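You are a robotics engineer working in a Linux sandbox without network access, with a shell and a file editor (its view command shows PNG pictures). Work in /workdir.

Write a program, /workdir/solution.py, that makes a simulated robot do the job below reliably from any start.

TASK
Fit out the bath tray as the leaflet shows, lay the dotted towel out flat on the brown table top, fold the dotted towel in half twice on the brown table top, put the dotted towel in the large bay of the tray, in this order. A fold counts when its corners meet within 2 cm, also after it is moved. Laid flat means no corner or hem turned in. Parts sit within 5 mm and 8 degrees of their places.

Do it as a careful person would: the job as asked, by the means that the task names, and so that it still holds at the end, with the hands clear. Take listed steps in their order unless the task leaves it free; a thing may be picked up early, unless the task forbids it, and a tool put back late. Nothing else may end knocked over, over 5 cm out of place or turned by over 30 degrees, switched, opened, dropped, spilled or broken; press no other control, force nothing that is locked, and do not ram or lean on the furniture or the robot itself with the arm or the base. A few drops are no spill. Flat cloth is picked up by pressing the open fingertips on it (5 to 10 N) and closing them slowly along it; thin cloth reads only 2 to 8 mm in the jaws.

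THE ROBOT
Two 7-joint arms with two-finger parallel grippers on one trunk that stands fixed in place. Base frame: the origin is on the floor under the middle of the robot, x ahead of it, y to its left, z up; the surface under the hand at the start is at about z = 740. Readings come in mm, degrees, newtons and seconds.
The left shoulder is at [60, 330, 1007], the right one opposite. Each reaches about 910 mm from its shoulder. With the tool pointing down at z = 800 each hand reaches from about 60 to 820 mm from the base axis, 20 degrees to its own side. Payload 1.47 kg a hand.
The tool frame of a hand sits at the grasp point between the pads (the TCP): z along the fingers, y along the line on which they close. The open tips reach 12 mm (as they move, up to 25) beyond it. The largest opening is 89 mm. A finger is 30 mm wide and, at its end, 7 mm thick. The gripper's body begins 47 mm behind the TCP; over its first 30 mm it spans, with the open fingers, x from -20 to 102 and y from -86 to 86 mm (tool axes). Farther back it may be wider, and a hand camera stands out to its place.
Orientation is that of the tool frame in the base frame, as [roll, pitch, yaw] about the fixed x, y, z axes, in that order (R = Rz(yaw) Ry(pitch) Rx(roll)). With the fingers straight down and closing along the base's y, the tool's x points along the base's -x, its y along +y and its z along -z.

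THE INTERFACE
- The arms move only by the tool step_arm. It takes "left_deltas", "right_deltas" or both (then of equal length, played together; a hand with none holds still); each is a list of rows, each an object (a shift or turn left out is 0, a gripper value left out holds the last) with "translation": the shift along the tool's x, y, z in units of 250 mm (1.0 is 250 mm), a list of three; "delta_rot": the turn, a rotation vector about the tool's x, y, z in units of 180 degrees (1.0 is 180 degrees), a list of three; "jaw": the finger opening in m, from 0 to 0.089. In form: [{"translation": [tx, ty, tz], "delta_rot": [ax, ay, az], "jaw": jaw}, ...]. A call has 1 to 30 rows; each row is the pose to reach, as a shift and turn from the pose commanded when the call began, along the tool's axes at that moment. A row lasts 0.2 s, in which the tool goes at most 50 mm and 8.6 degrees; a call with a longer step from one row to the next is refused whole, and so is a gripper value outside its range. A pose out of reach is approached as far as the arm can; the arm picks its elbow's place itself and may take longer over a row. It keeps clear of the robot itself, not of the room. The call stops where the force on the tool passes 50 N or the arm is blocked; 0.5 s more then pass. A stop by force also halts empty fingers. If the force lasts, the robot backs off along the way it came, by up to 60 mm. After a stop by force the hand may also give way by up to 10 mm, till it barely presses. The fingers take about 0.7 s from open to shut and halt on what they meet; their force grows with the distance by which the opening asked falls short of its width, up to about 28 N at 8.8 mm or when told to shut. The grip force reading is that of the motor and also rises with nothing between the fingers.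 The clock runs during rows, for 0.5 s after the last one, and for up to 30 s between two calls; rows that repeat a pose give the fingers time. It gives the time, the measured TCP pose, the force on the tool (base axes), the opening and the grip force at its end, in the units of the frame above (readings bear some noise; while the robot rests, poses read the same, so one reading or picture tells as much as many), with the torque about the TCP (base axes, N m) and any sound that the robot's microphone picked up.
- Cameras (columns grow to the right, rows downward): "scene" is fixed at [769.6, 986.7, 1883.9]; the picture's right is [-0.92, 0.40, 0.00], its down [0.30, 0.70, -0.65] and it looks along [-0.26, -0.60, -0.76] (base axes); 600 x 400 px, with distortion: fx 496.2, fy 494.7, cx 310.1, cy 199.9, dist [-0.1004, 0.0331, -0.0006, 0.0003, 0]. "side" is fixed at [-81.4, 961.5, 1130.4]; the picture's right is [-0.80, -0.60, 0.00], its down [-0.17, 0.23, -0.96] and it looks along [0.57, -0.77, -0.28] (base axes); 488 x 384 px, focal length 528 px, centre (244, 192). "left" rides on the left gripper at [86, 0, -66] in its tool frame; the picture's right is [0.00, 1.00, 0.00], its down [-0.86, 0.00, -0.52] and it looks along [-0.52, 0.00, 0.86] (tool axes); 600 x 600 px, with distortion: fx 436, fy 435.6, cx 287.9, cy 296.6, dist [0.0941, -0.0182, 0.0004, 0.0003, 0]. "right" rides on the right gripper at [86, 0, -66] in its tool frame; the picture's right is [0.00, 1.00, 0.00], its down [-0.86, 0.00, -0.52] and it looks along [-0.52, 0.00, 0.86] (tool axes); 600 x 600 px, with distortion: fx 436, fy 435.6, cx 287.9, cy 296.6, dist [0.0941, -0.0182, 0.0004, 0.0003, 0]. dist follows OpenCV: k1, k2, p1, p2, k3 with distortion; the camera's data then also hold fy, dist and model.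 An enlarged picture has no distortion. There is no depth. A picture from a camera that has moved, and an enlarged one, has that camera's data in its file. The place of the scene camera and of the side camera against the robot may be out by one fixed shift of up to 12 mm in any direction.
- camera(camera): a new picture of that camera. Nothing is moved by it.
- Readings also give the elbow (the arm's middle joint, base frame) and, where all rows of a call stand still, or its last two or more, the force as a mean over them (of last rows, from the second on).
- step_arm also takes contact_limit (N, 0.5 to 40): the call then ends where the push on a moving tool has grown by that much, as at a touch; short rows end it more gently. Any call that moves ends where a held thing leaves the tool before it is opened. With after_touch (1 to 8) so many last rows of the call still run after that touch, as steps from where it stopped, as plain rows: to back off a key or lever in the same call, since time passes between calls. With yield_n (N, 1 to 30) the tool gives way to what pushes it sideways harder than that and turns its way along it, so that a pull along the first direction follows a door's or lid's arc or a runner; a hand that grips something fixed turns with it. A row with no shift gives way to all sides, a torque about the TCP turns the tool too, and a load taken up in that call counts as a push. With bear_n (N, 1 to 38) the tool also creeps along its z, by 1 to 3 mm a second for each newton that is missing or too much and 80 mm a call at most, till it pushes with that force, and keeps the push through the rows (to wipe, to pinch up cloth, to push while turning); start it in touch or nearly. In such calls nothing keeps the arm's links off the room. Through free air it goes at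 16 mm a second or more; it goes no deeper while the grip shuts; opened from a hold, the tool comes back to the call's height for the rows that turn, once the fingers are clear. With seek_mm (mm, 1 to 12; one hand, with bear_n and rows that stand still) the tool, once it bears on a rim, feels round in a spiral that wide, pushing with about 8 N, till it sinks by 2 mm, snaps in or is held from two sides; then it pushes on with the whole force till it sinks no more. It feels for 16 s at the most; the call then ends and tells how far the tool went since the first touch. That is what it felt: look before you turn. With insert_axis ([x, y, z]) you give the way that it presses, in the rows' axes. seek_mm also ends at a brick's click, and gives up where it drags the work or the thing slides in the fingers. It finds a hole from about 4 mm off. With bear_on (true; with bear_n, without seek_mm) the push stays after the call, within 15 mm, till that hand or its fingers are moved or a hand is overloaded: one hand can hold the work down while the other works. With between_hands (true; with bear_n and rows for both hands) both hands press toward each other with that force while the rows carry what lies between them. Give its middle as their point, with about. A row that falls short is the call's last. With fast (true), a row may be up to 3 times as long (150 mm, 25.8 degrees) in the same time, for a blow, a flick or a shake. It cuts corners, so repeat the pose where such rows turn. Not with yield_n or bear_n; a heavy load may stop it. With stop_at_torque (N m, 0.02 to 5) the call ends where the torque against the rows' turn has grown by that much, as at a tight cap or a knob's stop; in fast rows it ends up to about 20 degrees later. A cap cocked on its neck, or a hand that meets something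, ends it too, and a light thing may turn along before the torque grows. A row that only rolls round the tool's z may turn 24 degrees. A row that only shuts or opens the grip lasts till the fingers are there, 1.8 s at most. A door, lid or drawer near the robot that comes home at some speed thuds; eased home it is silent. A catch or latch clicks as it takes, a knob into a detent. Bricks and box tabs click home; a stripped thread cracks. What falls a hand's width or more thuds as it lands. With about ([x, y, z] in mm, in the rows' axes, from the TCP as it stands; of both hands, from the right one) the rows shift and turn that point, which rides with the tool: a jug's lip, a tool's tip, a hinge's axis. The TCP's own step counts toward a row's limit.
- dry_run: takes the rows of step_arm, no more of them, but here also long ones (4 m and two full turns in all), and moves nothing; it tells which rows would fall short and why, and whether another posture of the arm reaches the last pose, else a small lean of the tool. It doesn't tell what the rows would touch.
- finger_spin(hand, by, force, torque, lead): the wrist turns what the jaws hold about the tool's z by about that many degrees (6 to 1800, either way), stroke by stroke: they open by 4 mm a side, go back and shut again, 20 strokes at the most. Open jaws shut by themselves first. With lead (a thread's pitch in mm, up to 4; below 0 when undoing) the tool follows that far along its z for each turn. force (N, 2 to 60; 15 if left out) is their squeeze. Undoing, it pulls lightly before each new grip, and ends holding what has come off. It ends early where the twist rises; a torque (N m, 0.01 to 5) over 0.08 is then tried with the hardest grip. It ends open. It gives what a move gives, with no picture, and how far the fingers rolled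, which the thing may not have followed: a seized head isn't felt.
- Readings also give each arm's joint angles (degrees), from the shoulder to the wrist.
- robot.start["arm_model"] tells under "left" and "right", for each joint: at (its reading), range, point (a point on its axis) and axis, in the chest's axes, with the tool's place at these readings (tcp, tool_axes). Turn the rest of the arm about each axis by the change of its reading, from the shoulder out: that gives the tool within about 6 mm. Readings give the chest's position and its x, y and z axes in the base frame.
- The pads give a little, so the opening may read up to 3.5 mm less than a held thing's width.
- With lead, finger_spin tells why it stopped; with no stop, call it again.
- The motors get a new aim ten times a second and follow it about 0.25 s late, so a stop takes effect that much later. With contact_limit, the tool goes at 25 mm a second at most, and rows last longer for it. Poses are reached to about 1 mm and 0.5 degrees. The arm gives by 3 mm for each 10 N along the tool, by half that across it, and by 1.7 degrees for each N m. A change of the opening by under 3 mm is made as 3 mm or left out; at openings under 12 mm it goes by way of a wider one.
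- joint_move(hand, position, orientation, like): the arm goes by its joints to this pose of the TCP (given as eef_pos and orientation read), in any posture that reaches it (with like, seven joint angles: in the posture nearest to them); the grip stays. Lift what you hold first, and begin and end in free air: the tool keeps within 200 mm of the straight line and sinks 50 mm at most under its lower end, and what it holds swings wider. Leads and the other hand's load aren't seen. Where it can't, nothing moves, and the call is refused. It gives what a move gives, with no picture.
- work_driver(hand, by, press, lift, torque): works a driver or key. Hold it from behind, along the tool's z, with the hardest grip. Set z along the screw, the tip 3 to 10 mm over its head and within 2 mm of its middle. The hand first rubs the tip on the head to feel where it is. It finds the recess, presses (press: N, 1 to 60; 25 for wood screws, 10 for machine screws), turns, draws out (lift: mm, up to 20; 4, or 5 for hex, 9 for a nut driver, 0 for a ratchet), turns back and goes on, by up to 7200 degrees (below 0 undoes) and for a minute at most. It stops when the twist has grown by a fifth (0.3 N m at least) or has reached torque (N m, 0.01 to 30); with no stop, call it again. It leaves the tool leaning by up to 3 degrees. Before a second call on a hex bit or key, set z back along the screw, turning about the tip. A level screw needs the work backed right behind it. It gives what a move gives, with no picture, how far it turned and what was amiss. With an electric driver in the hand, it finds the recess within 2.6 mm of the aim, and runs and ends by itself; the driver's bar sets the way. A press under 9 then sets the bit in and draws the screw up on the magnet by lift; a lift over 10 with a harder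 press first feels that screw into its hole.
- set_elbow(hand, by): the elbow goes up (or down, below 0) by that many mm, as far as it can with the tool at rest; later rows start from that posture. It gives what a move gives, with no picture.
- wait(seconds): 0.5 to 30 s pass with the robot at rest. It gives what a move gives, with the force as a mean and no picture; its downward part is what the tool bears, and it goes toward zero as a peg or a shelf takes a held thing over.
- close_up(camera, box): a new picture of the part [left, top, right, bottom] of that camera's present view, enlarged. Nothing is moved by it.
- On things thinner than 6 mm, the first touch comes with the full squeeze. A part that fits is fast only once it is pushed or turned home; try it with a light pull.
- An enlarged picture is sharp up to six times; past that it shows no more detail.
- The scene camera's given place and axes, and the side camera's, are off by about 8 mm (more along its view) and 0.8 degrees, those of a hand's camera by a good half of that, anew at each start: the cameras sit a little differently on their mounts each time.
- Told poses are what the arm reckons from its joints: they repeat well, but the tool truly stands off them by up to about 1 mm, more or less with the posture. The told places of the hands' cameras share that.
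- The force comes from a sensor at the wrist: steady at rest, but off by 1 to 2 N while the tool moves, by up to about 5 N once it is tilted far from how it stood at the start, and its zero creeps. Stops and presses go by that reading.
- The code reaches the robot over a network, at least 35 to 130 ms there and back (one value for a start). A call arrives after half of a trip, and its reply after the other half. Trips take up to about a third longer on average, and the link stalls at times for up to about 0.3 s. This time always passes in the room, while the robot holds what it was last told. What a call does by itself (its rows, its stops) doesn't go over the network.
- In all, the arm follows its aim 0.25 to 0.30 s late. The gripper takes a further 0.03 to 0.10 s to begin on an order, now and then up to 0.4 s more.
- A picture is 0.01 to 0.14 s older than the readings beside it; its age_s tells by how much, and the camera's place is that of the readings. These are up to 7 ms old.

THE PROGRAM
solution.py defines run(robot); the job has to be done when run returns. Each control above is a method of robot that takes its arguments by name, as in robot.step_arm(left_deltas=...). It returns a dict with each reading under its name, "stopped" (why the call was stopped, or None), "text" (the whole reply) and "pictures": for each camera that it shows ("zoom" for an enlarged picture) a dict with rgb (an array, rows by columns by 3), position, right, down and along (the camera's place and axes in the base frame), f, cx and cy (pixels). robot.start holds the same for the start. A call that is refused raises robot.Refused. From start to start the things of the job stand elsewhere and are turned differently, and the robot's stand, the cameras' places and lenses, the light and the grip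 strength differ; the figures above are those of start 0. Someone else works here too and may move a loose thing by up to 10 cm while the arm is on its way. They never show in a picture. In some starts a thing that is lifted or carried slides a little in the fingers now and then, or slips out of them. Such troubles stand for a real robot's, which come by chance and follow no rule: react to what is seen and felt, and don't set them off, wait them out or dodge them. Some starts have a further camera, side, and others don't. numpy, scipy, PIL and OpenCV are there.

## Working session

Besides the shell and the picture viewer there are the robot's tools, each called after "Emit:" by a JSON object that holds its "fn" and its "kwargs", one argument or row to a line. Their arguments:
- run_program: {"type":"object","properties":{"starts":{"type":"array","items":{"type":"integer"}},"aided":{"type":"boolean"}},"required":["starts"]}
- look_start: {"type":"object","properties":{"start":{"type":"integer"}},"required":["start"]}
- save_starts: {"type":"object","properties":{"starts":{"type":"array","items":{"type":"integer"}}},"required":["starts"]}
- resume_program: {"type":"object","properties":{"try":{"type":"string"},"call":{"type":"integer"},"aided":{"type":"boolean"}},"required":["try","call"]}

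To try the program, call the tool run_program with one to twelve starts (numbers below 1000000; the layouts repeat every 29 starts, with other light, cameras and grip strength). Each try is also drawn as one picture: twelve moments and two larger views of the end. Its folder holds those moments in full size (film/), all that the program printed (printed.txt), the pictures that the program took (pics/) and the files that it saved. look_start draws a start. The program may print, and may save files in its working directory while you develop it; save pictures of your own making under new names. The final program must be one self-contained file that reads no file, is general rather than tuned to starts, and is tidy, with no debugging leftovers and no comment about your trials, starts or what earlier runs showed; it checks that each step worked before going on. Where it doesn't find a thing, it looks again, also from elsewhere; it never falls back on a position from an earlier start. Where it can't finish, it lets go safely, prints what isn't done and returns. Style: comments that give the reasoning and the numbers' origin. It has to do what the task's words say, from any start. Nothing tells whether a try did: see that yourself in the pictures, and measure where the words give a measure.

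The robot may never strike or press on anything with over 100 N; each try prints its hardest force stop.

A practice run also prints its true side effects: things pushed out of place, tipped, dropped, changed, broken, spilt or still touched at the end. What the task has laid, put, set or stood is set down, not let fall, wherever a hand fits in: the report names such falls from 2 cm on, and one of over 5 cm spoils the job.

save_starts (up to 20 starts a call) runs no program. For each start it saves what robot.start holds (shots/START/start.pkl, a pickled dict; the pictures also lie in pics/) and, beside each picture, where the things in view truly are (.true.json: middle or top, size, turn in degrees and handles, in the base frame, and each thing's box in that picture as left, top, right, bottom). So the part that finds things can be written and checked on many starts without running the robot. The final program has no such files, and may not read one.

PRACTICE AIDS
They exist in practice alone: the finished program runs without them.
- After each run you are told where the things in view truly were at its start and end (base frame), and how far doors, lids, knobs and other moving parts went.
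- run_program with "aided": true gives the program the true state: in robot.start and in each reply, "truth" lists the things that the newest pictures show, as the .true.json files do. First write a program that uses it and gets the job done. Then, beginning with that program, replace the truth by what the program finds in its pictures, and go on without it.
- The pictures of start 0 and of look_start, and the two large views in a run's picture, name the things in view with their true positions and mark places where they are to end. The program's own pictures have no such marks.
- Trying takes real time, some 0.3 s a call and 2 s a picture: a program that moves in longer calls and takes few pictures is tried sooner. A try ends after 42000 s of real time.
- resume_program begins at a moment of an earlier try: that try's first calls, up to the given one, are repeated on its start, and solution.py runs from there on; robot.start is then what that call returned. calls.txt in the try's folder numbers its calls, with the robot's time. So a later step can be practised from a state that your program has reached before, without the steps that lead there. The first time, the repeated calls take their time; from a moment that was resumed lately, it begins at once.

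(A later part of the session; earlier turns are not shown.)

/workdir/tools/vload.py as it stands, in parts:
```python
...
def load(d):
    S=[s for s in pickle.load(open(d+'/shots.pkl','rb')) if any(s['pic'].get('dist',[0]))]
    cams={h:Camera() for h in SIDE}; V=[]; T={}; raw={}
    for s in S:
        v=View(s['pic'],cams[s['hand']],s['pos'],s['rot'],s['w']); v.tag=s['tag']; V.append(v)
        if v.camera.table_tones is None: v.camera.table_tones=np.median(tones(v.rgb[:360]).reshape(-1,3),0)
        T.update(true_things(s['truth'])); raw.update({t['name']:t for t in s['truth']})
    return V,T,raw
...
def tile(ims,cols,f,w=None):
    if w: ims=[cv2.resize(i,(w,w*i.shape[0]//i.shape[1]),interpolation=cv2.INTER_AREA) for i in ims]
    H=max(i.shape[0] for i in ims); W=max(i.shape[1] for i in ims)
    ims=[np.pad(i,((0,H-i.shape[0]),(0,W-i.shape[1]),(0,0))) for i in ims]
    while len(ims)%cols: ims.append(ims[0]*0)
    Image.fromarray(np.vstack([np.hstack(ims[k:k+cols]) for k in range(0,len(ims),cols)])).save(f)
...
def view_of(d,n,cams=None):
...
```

View /tmp/v/a.png

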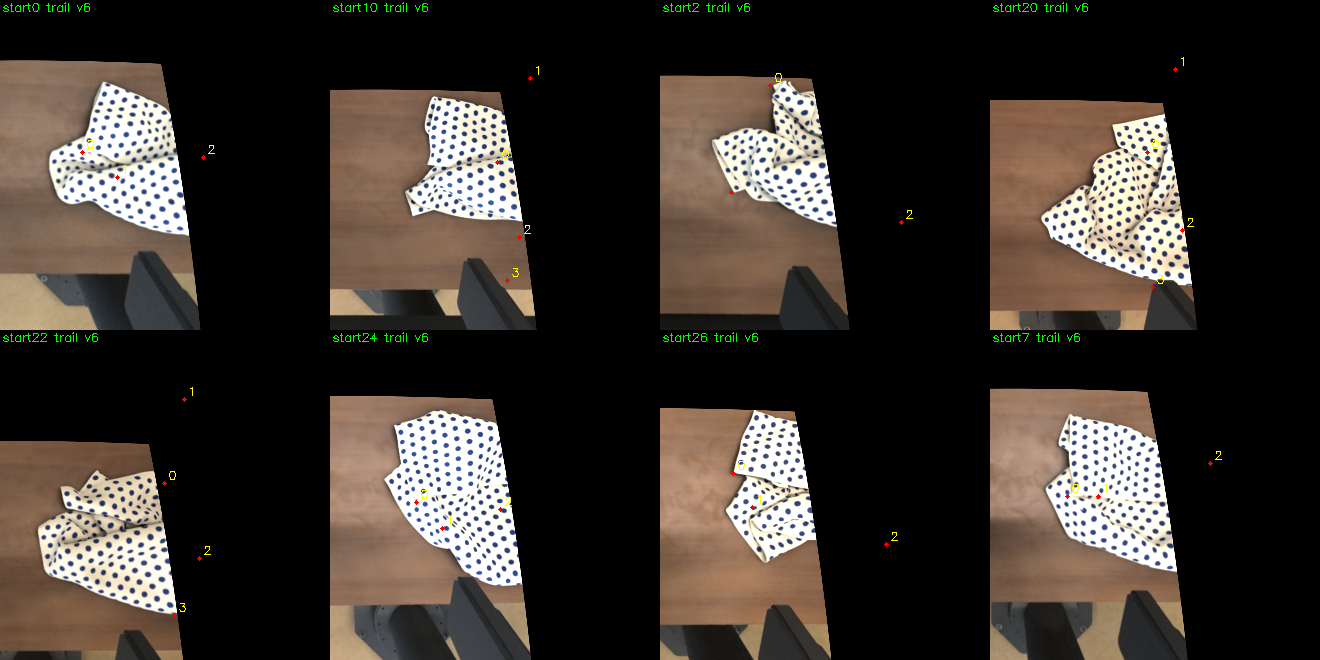

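```bash
cd /workdir; grep -n -B2 "stopped" runs/010_start22/log.txt | cut -c1-200 | head -12; ls runs/010_start24/film; grep -h TOP runs/010_start{2,24,26}/log.txt | cut -c1-170
```

```text
26-[26 51s 172r]   . step_ l1 [287.6,701.8,938.6,189.9,-0.1,-0.2] F[-0.1,-0.3,-0.1] w80.4 g0 q[-74,-5,15,127,2,58,-50]
27-[27 54s 182r]   . step_ l10 [692.1,260.1,803.2,188.9,0.1,-0.4] F[-0.6,0.3,1.4] w58.3 g0 q[-19,48,35,82,-30,59,32]
28:[27 54s 182r]   . stopped: stopped in row 10 (left hand): the force on the tool passed its limit at 327 N (the readin
--
37-[34 76s 253r]   . step_ r22 [458.6,-145.5,785.7,-85.2,0.1,0.1] F[0.1,0.2,-0.1] w47.5 g0 q[-13,16,37,135,-18,34,-57]
38-[35 78s 280r]   . step_ r8 [459.7,-145.5,764.8,-85.2,0.1,0.1] F[0.4,-0.1,0.6] w48.0 g1 q[-11,20,34,135,-22,31,-54]
39:[35 78s 280r]   . stopped: stopped in row 8 (right hand): the force on the tool changed by as much as was asked; the 
00_0s.png
01_16s.png
02_34s.png
03_48s.png
04_64s.png
05_85s.png
06_99s.png
07_111s.png
08_133s.png
09_150s.png
10_188s.png
11_205s.png
[32 64s 207r] TOP heap view4 [[408.0,62.0,741.0],[503.0,31.0,752.0],[308.0,-28.0,781.0],[230.0,4.0,741.0]] 0.2 798.0
[42 98s 683r] TOP trail view6 [[509.0,150.0,747.0],[361.0,203.0,743.0],[319.0,-37.0,741.0],[410.0,-38.0,920.0]] 0.3 957.0
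[55 125s 1108r] TOP triangle view8 [[362.0,207.0,741.0],[474.0,395.0,741.0],[298.0,157.0,742.0],[482.0,-5.0,761.0]] 0.5 793.0
[71 158s 1528r] TOP flat view12 [[312.0,121.0,741.0],[244.0,387.0,741.0],[426.0,227.0,743.0],[463.0,53.0,744.0]] 0.6 776.0
[28 53s 163r] TOP heap view4 [[601.0,49.0,741.0],[673.0,-35.0,752.0],[469.0,57.0,748.0],[416.0,105.0,741.0]] 0.2 797.0
[38 85s 543r] TOP trail view6 [[539.0,148.0,747.0],[502.0,111.0,742.0],[529.0,29.0,741.0],[548.0,-95.0,933.0]] 0.3 945.0
[51 107s 928r] TOP triangle view8 [[437.0,110.0,741.0],[644.0,246.0,741.0],[542.0,163.0,742.0],[655.0,-72.0,772.0]] 0.5 784.0
[67 146s 1356r] TOP flat view12 [[664.0,270.0,743.0],[411.0,290.0,741.0],[496.0,66.0,747.0],[662.0,-57.0,754.0]] 0.7 775.0
[82 178s 1616r] TOP fold1 view17 [[661.0,272.0,745.0],[557.0,186.0,741.0],[770.0,178.0,760.0],[746.0,-28.0,769.0]] 0.3 770.0
[93 199s 1685r] TOP fold2 view20 [[661.0,272.0,745.0],[557.0,186.0,741.0],[770.0,178.0,760.0],[746.0,-28.0,769.0]] 0.3 770.0
[32 60s 201r] TOP heap view4 [[489.0,9.0,741.0],[602.0,-14.0,752.0],[402.0,-54.0,767.0],[342.0,-68.0,741.0]] 0.2 799.0
[42 95s 680r] TOP trail view6 [[496.0,79.0,755.0],[450.0,47.0,741.0],[398.0,-141.0,741.0],[454.0,-135.0,924.0]] 0.3 958.0
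[55 145s 1502r] TOP triangle view8 [[463.0,31.0,741.0],[447.0,238.0,748.0],[466.0,35.0,743.0],[560.0,-106.0,760.0]] 0.4 796.0
[71 196s 2185r] TOP flat view12 [[402.0,-19.0,741.0],[403.0,185.0,741.0],[522.0,111.0,746.0],[566.0,-72.0,745.0]] 0.5 786.0
```

View /tmp/v/b.png

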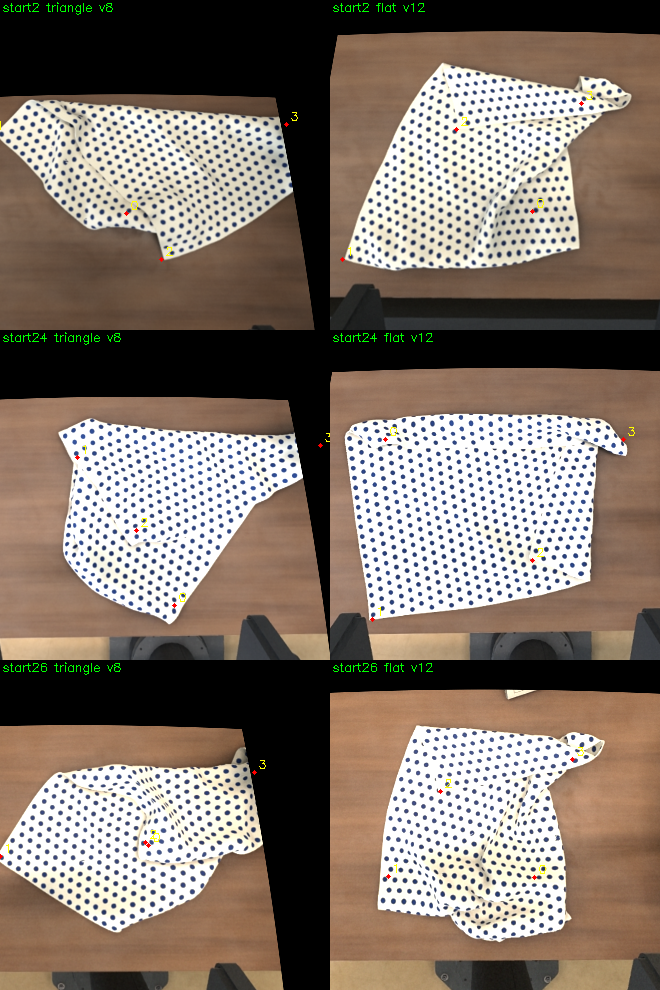

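```bash
cd /workdir && which gcc cc clang tcc g++ rustc go; python3 -c "import numba" ; cat > /tmp/t5.py <<'EOF'
import json,glob,numpy as np
from PIL import Image,ImageDraw
ims=[]
def crop(f,P,R=330):
    j=json.load(open(f[:-3]+'json')); d=np.array(P)-j['position']; z=d@j['along']
    u,v=j['f']*(d@j['right'])/z+j['cx'],j['f']*(d@j['down'])/z+j['cy']; r=R*j['f']/z
    im=Image.open(f).convert('RGB').crop((u-r,v-r,u+r,v+r)).resize((300,300),Image.BICUBIC); ImageDraw.Draw(im).text((2,2),f[5:].replace('/pics',''),fill=(255,255,0)); return im
import pickle; L=pickle.load(open('tools/layouts.pkl','rb'))
for d in sorted(glob.glob('runs/005_*'))+['runs/010_start2','runs/010_start24']:
    T=L[int(d.split('start')[1])%29]['brown table top']['top']
    fs=sorted(glob.glob(d+'/pics/*_scene.png'))[1:]
    for f in fs[:1] if '005' in d else fs: ims.append(crop(f,[T[0]-240,T[1]+150,960]))
S=Image.new('RGB',(1200,300*((len(ims)+3)//4)))
for k,i in enumerate(ims): S.paste(i,(k%4*300,k//4*300))
S.save('/tmp/v/a.png')
EOF
python3 /tmp/t5.py
```

```text
which: no gcc in (/usr/local/sbin:/usr/local/bin:/usr/sbin:/usr/bin:/sbin:/bin)
which: no cc in (/usr/local/sbin:/usr/local/bin:/usr/sbin:/usr/bin:/sbin:/bin)
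which: no clang in (/usr/local/sbin:/usr/local/bin:/usr/sbin:/usr/bin:/sbin:/bin)
which: no tcc in (/usr/local/sbin:/usr/local/bin:/usr/sbin:/usr/bin:/sbin:/bin)
which: no g++ in (/usr/local/sbin:/usr/local/bin:/usr/sbin:/usr/bin:/sbin:/bin)
which: no rustc in (/usr/local/sbin:/usr/local/bin:/usr/sbin:/usr/bin:/sbin:/bin)
which: no go in (/usr/local/sbin:/usr/local/bin:/usr/sbin:/usr/bin:/sbin:/bin)
Traceback (most recent call last):
  File "<string>", line 1, in <module>
    import numba
ModuleNotFoundError: No module named 'numba'
```

View /tmp/v/a.png

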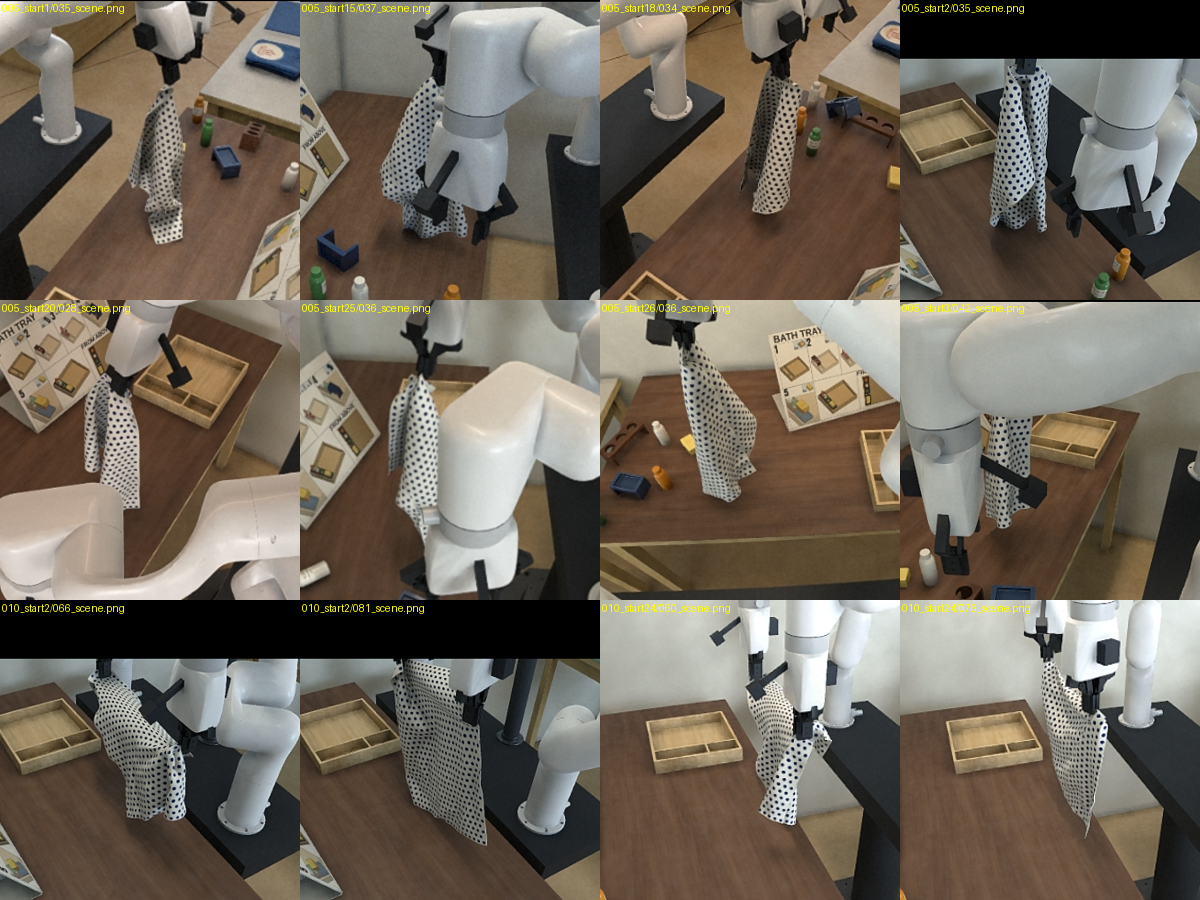

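```bash
cd /workdir && for s in 1 15 18 2 20 25 26 3; do echo "## $s"; grep -A3 -E "hung|trailed|stretched|laid" runs/005_start$s/log.txt | grep -E "^\[|towel" | grep -A1 -E "hung|trailed|stretched|laid" | grep -v "^--" | sed 's/\.0//g; s/, /,/g' | paste - - | tr -s ' \t' ' ' | cut -c1-130; done
```

```text
## 1
[26] hung t=52.5 real=176 towel [[431,204,741],[519,90,741],[425,132,855],[480,144,1136]] 0.11 1136 {}
[28] trailed t=56.3 real=208 towel [[419,172,741],[520,87,742],[565,17,741],[507,-127,936]] 0.21 939 {}
## 15
[27] hung t=56.7 real=193 towel [[467,172,795],[551,181,741],[503,137,932],[476,149,1107]] 0.11 1147 {}
[29] trailed t=59.8 real=222 towel [[478,113,741],[546,193,741],[513,-121,741],[476,-107,903]] 0.3 953 {}
[39] stretched t=88.2 real=460 towel [[420,-20,741],[524,84,741],[339,-135,781],[363,-150,996]] 0.29 1048 {}
[42] laid diag t=92.3 real=496 towel [[443,-32,741],[525,88,741],[410,-133,752],[622,-153,741]] 0.36 797 {}
[55] stretched t=123.7 real=766 towel [[441,-28,741],[526,89,741],[405,-115,741],[411,-44,749]] 0.29 799 {}
[58] laid t=128.4 real=784 towel [[441,-28,741],[526,89,741],[405,-115,741],[411,-44,749]] 0.29 799 {}
## 18
[25] hung t=52.9 real=217 towel [[412,153,778],[487,158,741],[509,246,879],[483,184,1132]] 0.12 1144 {}
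[27] trailed t=56 real=248 towel [[422,132,741],[478,153,741],[614,-9,757],[496,-90,935]] 0.34 950 {}
[37] stretched t=78.4 real=485 towel [[362,368,873],[434,389,893],[414,390,794],[431,283,741]] 0.11 1056 {}
[40] laid diag t=83.3 real=539 towel [[496,360,742],[568,368,744],[447,348,741],[549,257,741]] 0.2 801 {}
[53] stretched t=109 real=791 towel [[387,322,1072],[434,309,813],[382,405,770],[301,338,927]] 0.11 1109 {}
[56] laid t=113.9 real=858 towel [[634,315,740],[392,284,741],[281,342,717],[513,297,741]] 0.35 773 {}
## 2
[26] hung t=53.4 real=237 towel [[297,211,805],[397,160,741],[378,222,974],[377,231,1149]] 0.11 1179 {}
[28] trailed t=56.2 real=266 towel [[297,215,741],[392,159,741],[410,28,748],[396,-46,925]] 0.33 955 {}
[38] stretched t=73.7 real=456 towel [[261,445,928],[232,416,828],[360,344,741],[302,320,741]] 0.1 1048 {}
[41] laid diag t=78 real=503 towel [[391,476,754],[277,454,772],[368,344,741],[366,307,747]] 0.22 793 {}
[54] stretched t=100 real=688 towel [[312,370,1082],[240,362,1063],[295,296,742],[308,318,747]] 09 1110 {}
[57] laid t=105.1 real=789 towel [[485,365,744],[414,369,773],[338,293,741],[416,297,741]] 0.18 812 {}
## 20
[20] hung t=51.6 real=224 towel [[431,145,815],[526,87,741],[575,165,943],[480,155,1158]] 0.12 1194 {}
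[22] trailed t=54.9 real=255 towel [[406,115,757],[533,90,743],[551,-81,744],[486,-146,926]] 0.29 958 {}
[31] stretched t=76.3 real=497 towel [[314,301,987],[325,341,814],[319,312,630],[310,348,720]] 09 1058 {}
[34] laid diag t=80.5 real=540 towel [[550,286,759],[419,325,751],[335,327,650],[318,331,731]] 0.31 797 {}
[47] stretched t=103.1 real=702 towel [[379,218,988],[312,324,843],[390,254,741],[316,243,891]] 0.1 1098 {}
[50] laid t=107.9 real=777 towel [[597,243,741],[339,277,752],[458,274,741],[443,197,753]] 0.28 775 {}
## 25
[27] hung t=52.2 real=180 towel [[528,144,825],[468,279,755],[579,164,927],[493,129,1127]] 0.13 1177 {}
[29] trailed t=55.3 real=208 towel [[476,41,742],[506,237,741],[533,-62,741],[494,-173,905]] 0.37 947 {}
[38] stretched t=80.8 real=406 towel [[438,-79,742],[504,51,741],[400,-192,784],[381,-222,1004]] 0.26 1046 {}
[41] laid diag t=85.5 real=446 towel [[453,-76,742],[503,59,741],[408,-171,741],[638,-206,778]] 0.33 807 {}
[54] stretched t=106.9 real=652 towel [[369,180,872],[394,231,958],[364,66,881],[401,-118,1069]] 0.13 1103 {}
[57] laid t=111.5 real=720 towel [[426,221,741],[550,269,751],[408,73,741],[648,-107,747]] 0.44 768 {}
## 26
[27] hung t=52.1 real=191 towel [[428,100,849],[439,201,746],[451,217,986],[432,171,1179]] 0.12 1216 {}
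[29] trailed t=55.5 real=218 towel [[403,6,741],[454,167,743],[540,-128,741],[427,-142,921]] 0.33 955 {}
[39] stretched t=76.6 real=420 towel [[271,168,859],[331,288,977],[334,-35,849],[316,-136,1023]] 0.24 1059 {}
[42] laid diag t=80.5 real=459 towel [[375,167,753],[564,254,741],[440,-44,747],[567,-134,762]] 0.45 803 {}
[55] stretched t=105.3 real=723 towel [[329,226,1094],[423,157,831],[390,-141,868],[319,-108,1073]] 0.15 1106 {}
[58] laid t=109.8 real=789 towel [[576,224,755],[332,231,741],[420,-165,745],[555,-98,741]] 0.65 771 {}
## 3
[31] hung t=59.2 real=221 towel [[451,168,851],[549,114,790],[453,160,940],[482,104,1156]] 0.1 1193 {}
[33] trailed t=62.4 real=254 towel [[454,55,741],[568,99,741],[523,-104,741],[491,-191,927]] 0.24 958 {}
[48] stretched t=99.8 real=646 towel [[367,-64,741],[502,-50,742],[376,-205,797],[381,-241,1026]] 0.18 1057 {}
[51] laid diag t=104 real=696 towel [[380,-72,767],[506,-42,741],[411,-205,766],[608,-227,789]] 0.27 807 {}
[64] stretched t=132.8 real=1096 towel [[402,231,1042],[399,178,914],[404,-90,846],[393,-153,1077]] 0.13 1109 {}
[67] laid t=137.5 real=1140 towel [[613,246,756],[461,216,741],[413,-113,744],[631,-150,751]] 0.54 773 {}
```

```bash
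cd /workdir && cat > /tmp/t1.py <<'EOF'
exec(open('/workdir/tools/vload.py').read())
ims=[view_of('010_start24',n).rgb.astype(np.uint8) for n in (8,12,5,11)]
for f,b in (('010_start24/pics/076_scene.png',None),('010_start2/pics/081_scene.png',None)):
    import json; j=json.load(open('runs/'+f[:-3]+'json')); d=np.array([445,100,930] if '24' in f else [310,150,930])-j['position']; z=d@j['along']
    u,v=j['f']*(d@j['right'])/z+j['cx'],j['f']*(d@j['down'])/z+j['cy']; r=210*j['f']/z
    ims.append(np.array(Image.open('runs/'+f).convert('RGB').crop((u-r,v-r,u+r,v+r)).resize((600,600),Image.BICUBIC)))
tile(ims,3,'/tmp/v/a.png',500)
EOF
python3 /tmp/t1.py
```

```text
(no output)
```

View /tmp/v/a.png

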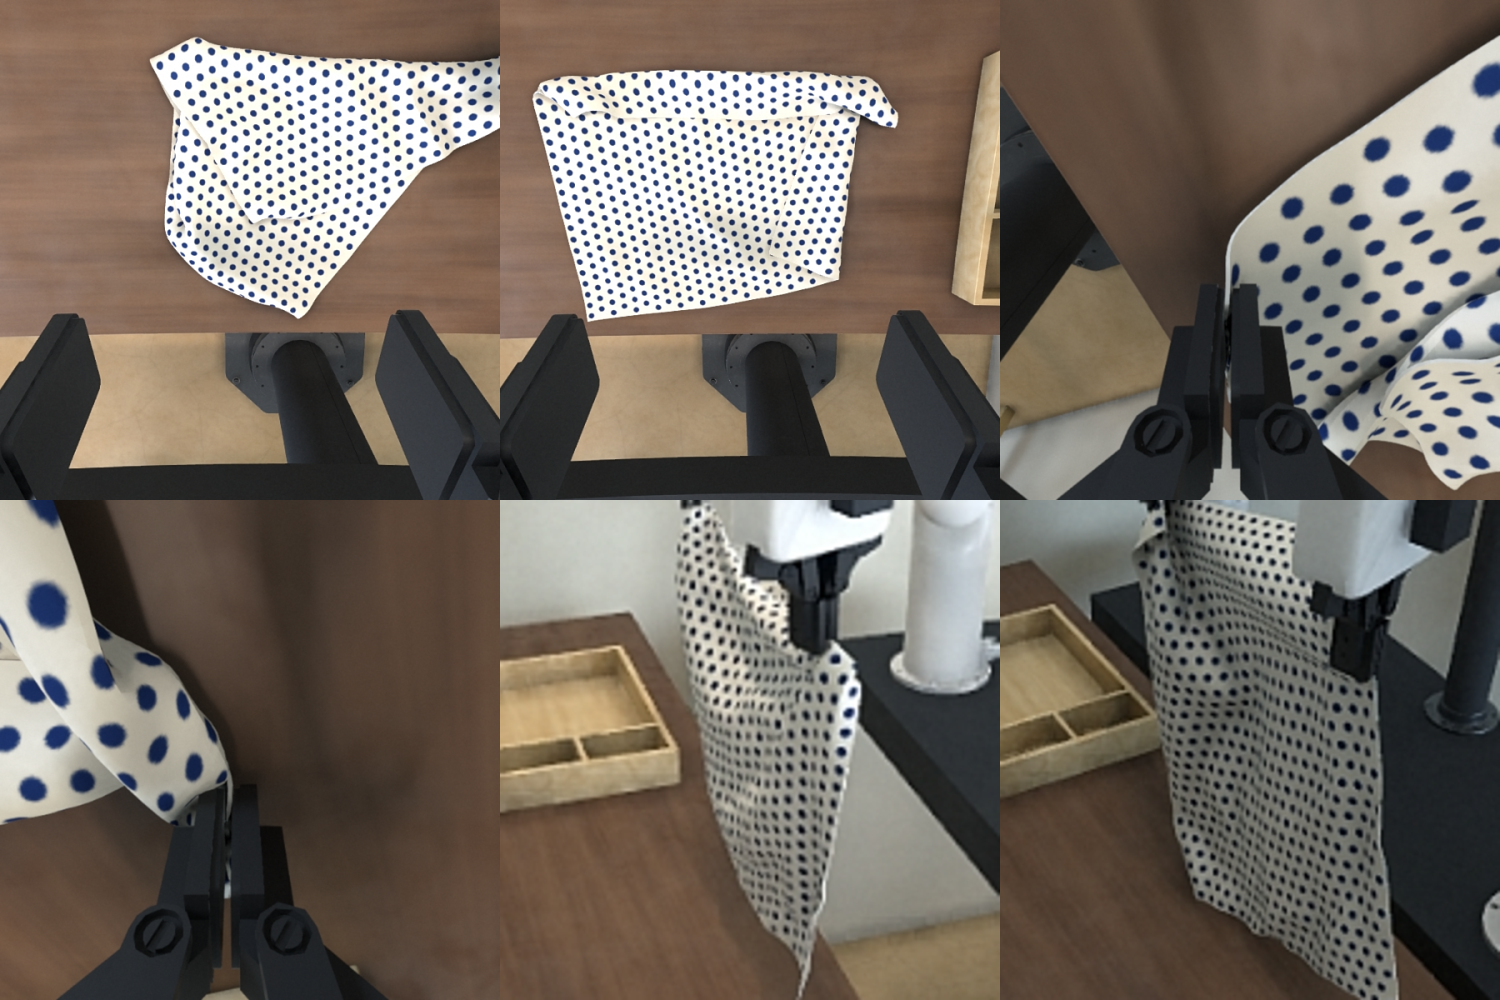

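```bash
cd /workdir; ls; wc -l src/* exp/* tools/*.py tools/*.sh
```

```text
__pycache__
exp
pics
runs
shots
solution.py
src
start0
tools
  213 src/a_rig.py
  144 src/b_models.py
  240 src/c_vision.py
   99 src/d_scene.py
  272 src/e_cell.py
  299 src/f_parts.py
    9 src/z_run.py
   51 exp/e2.py
   39 exp/e3.py
   83 exp/lib0.py
   80 exp/lib1.py
   59 exp/t1.py
   78 exp/tlib.py
   13 tools/brief.py
   75 tools/dev.py
   14 tools/sheet.py
    4 tools/sub.py
   21 tools/tops.py
   43 tools/vload.py
    5 tools/build.sh
    3 tools/part.sh
    3 tools/sum.sh
 1847 total
```

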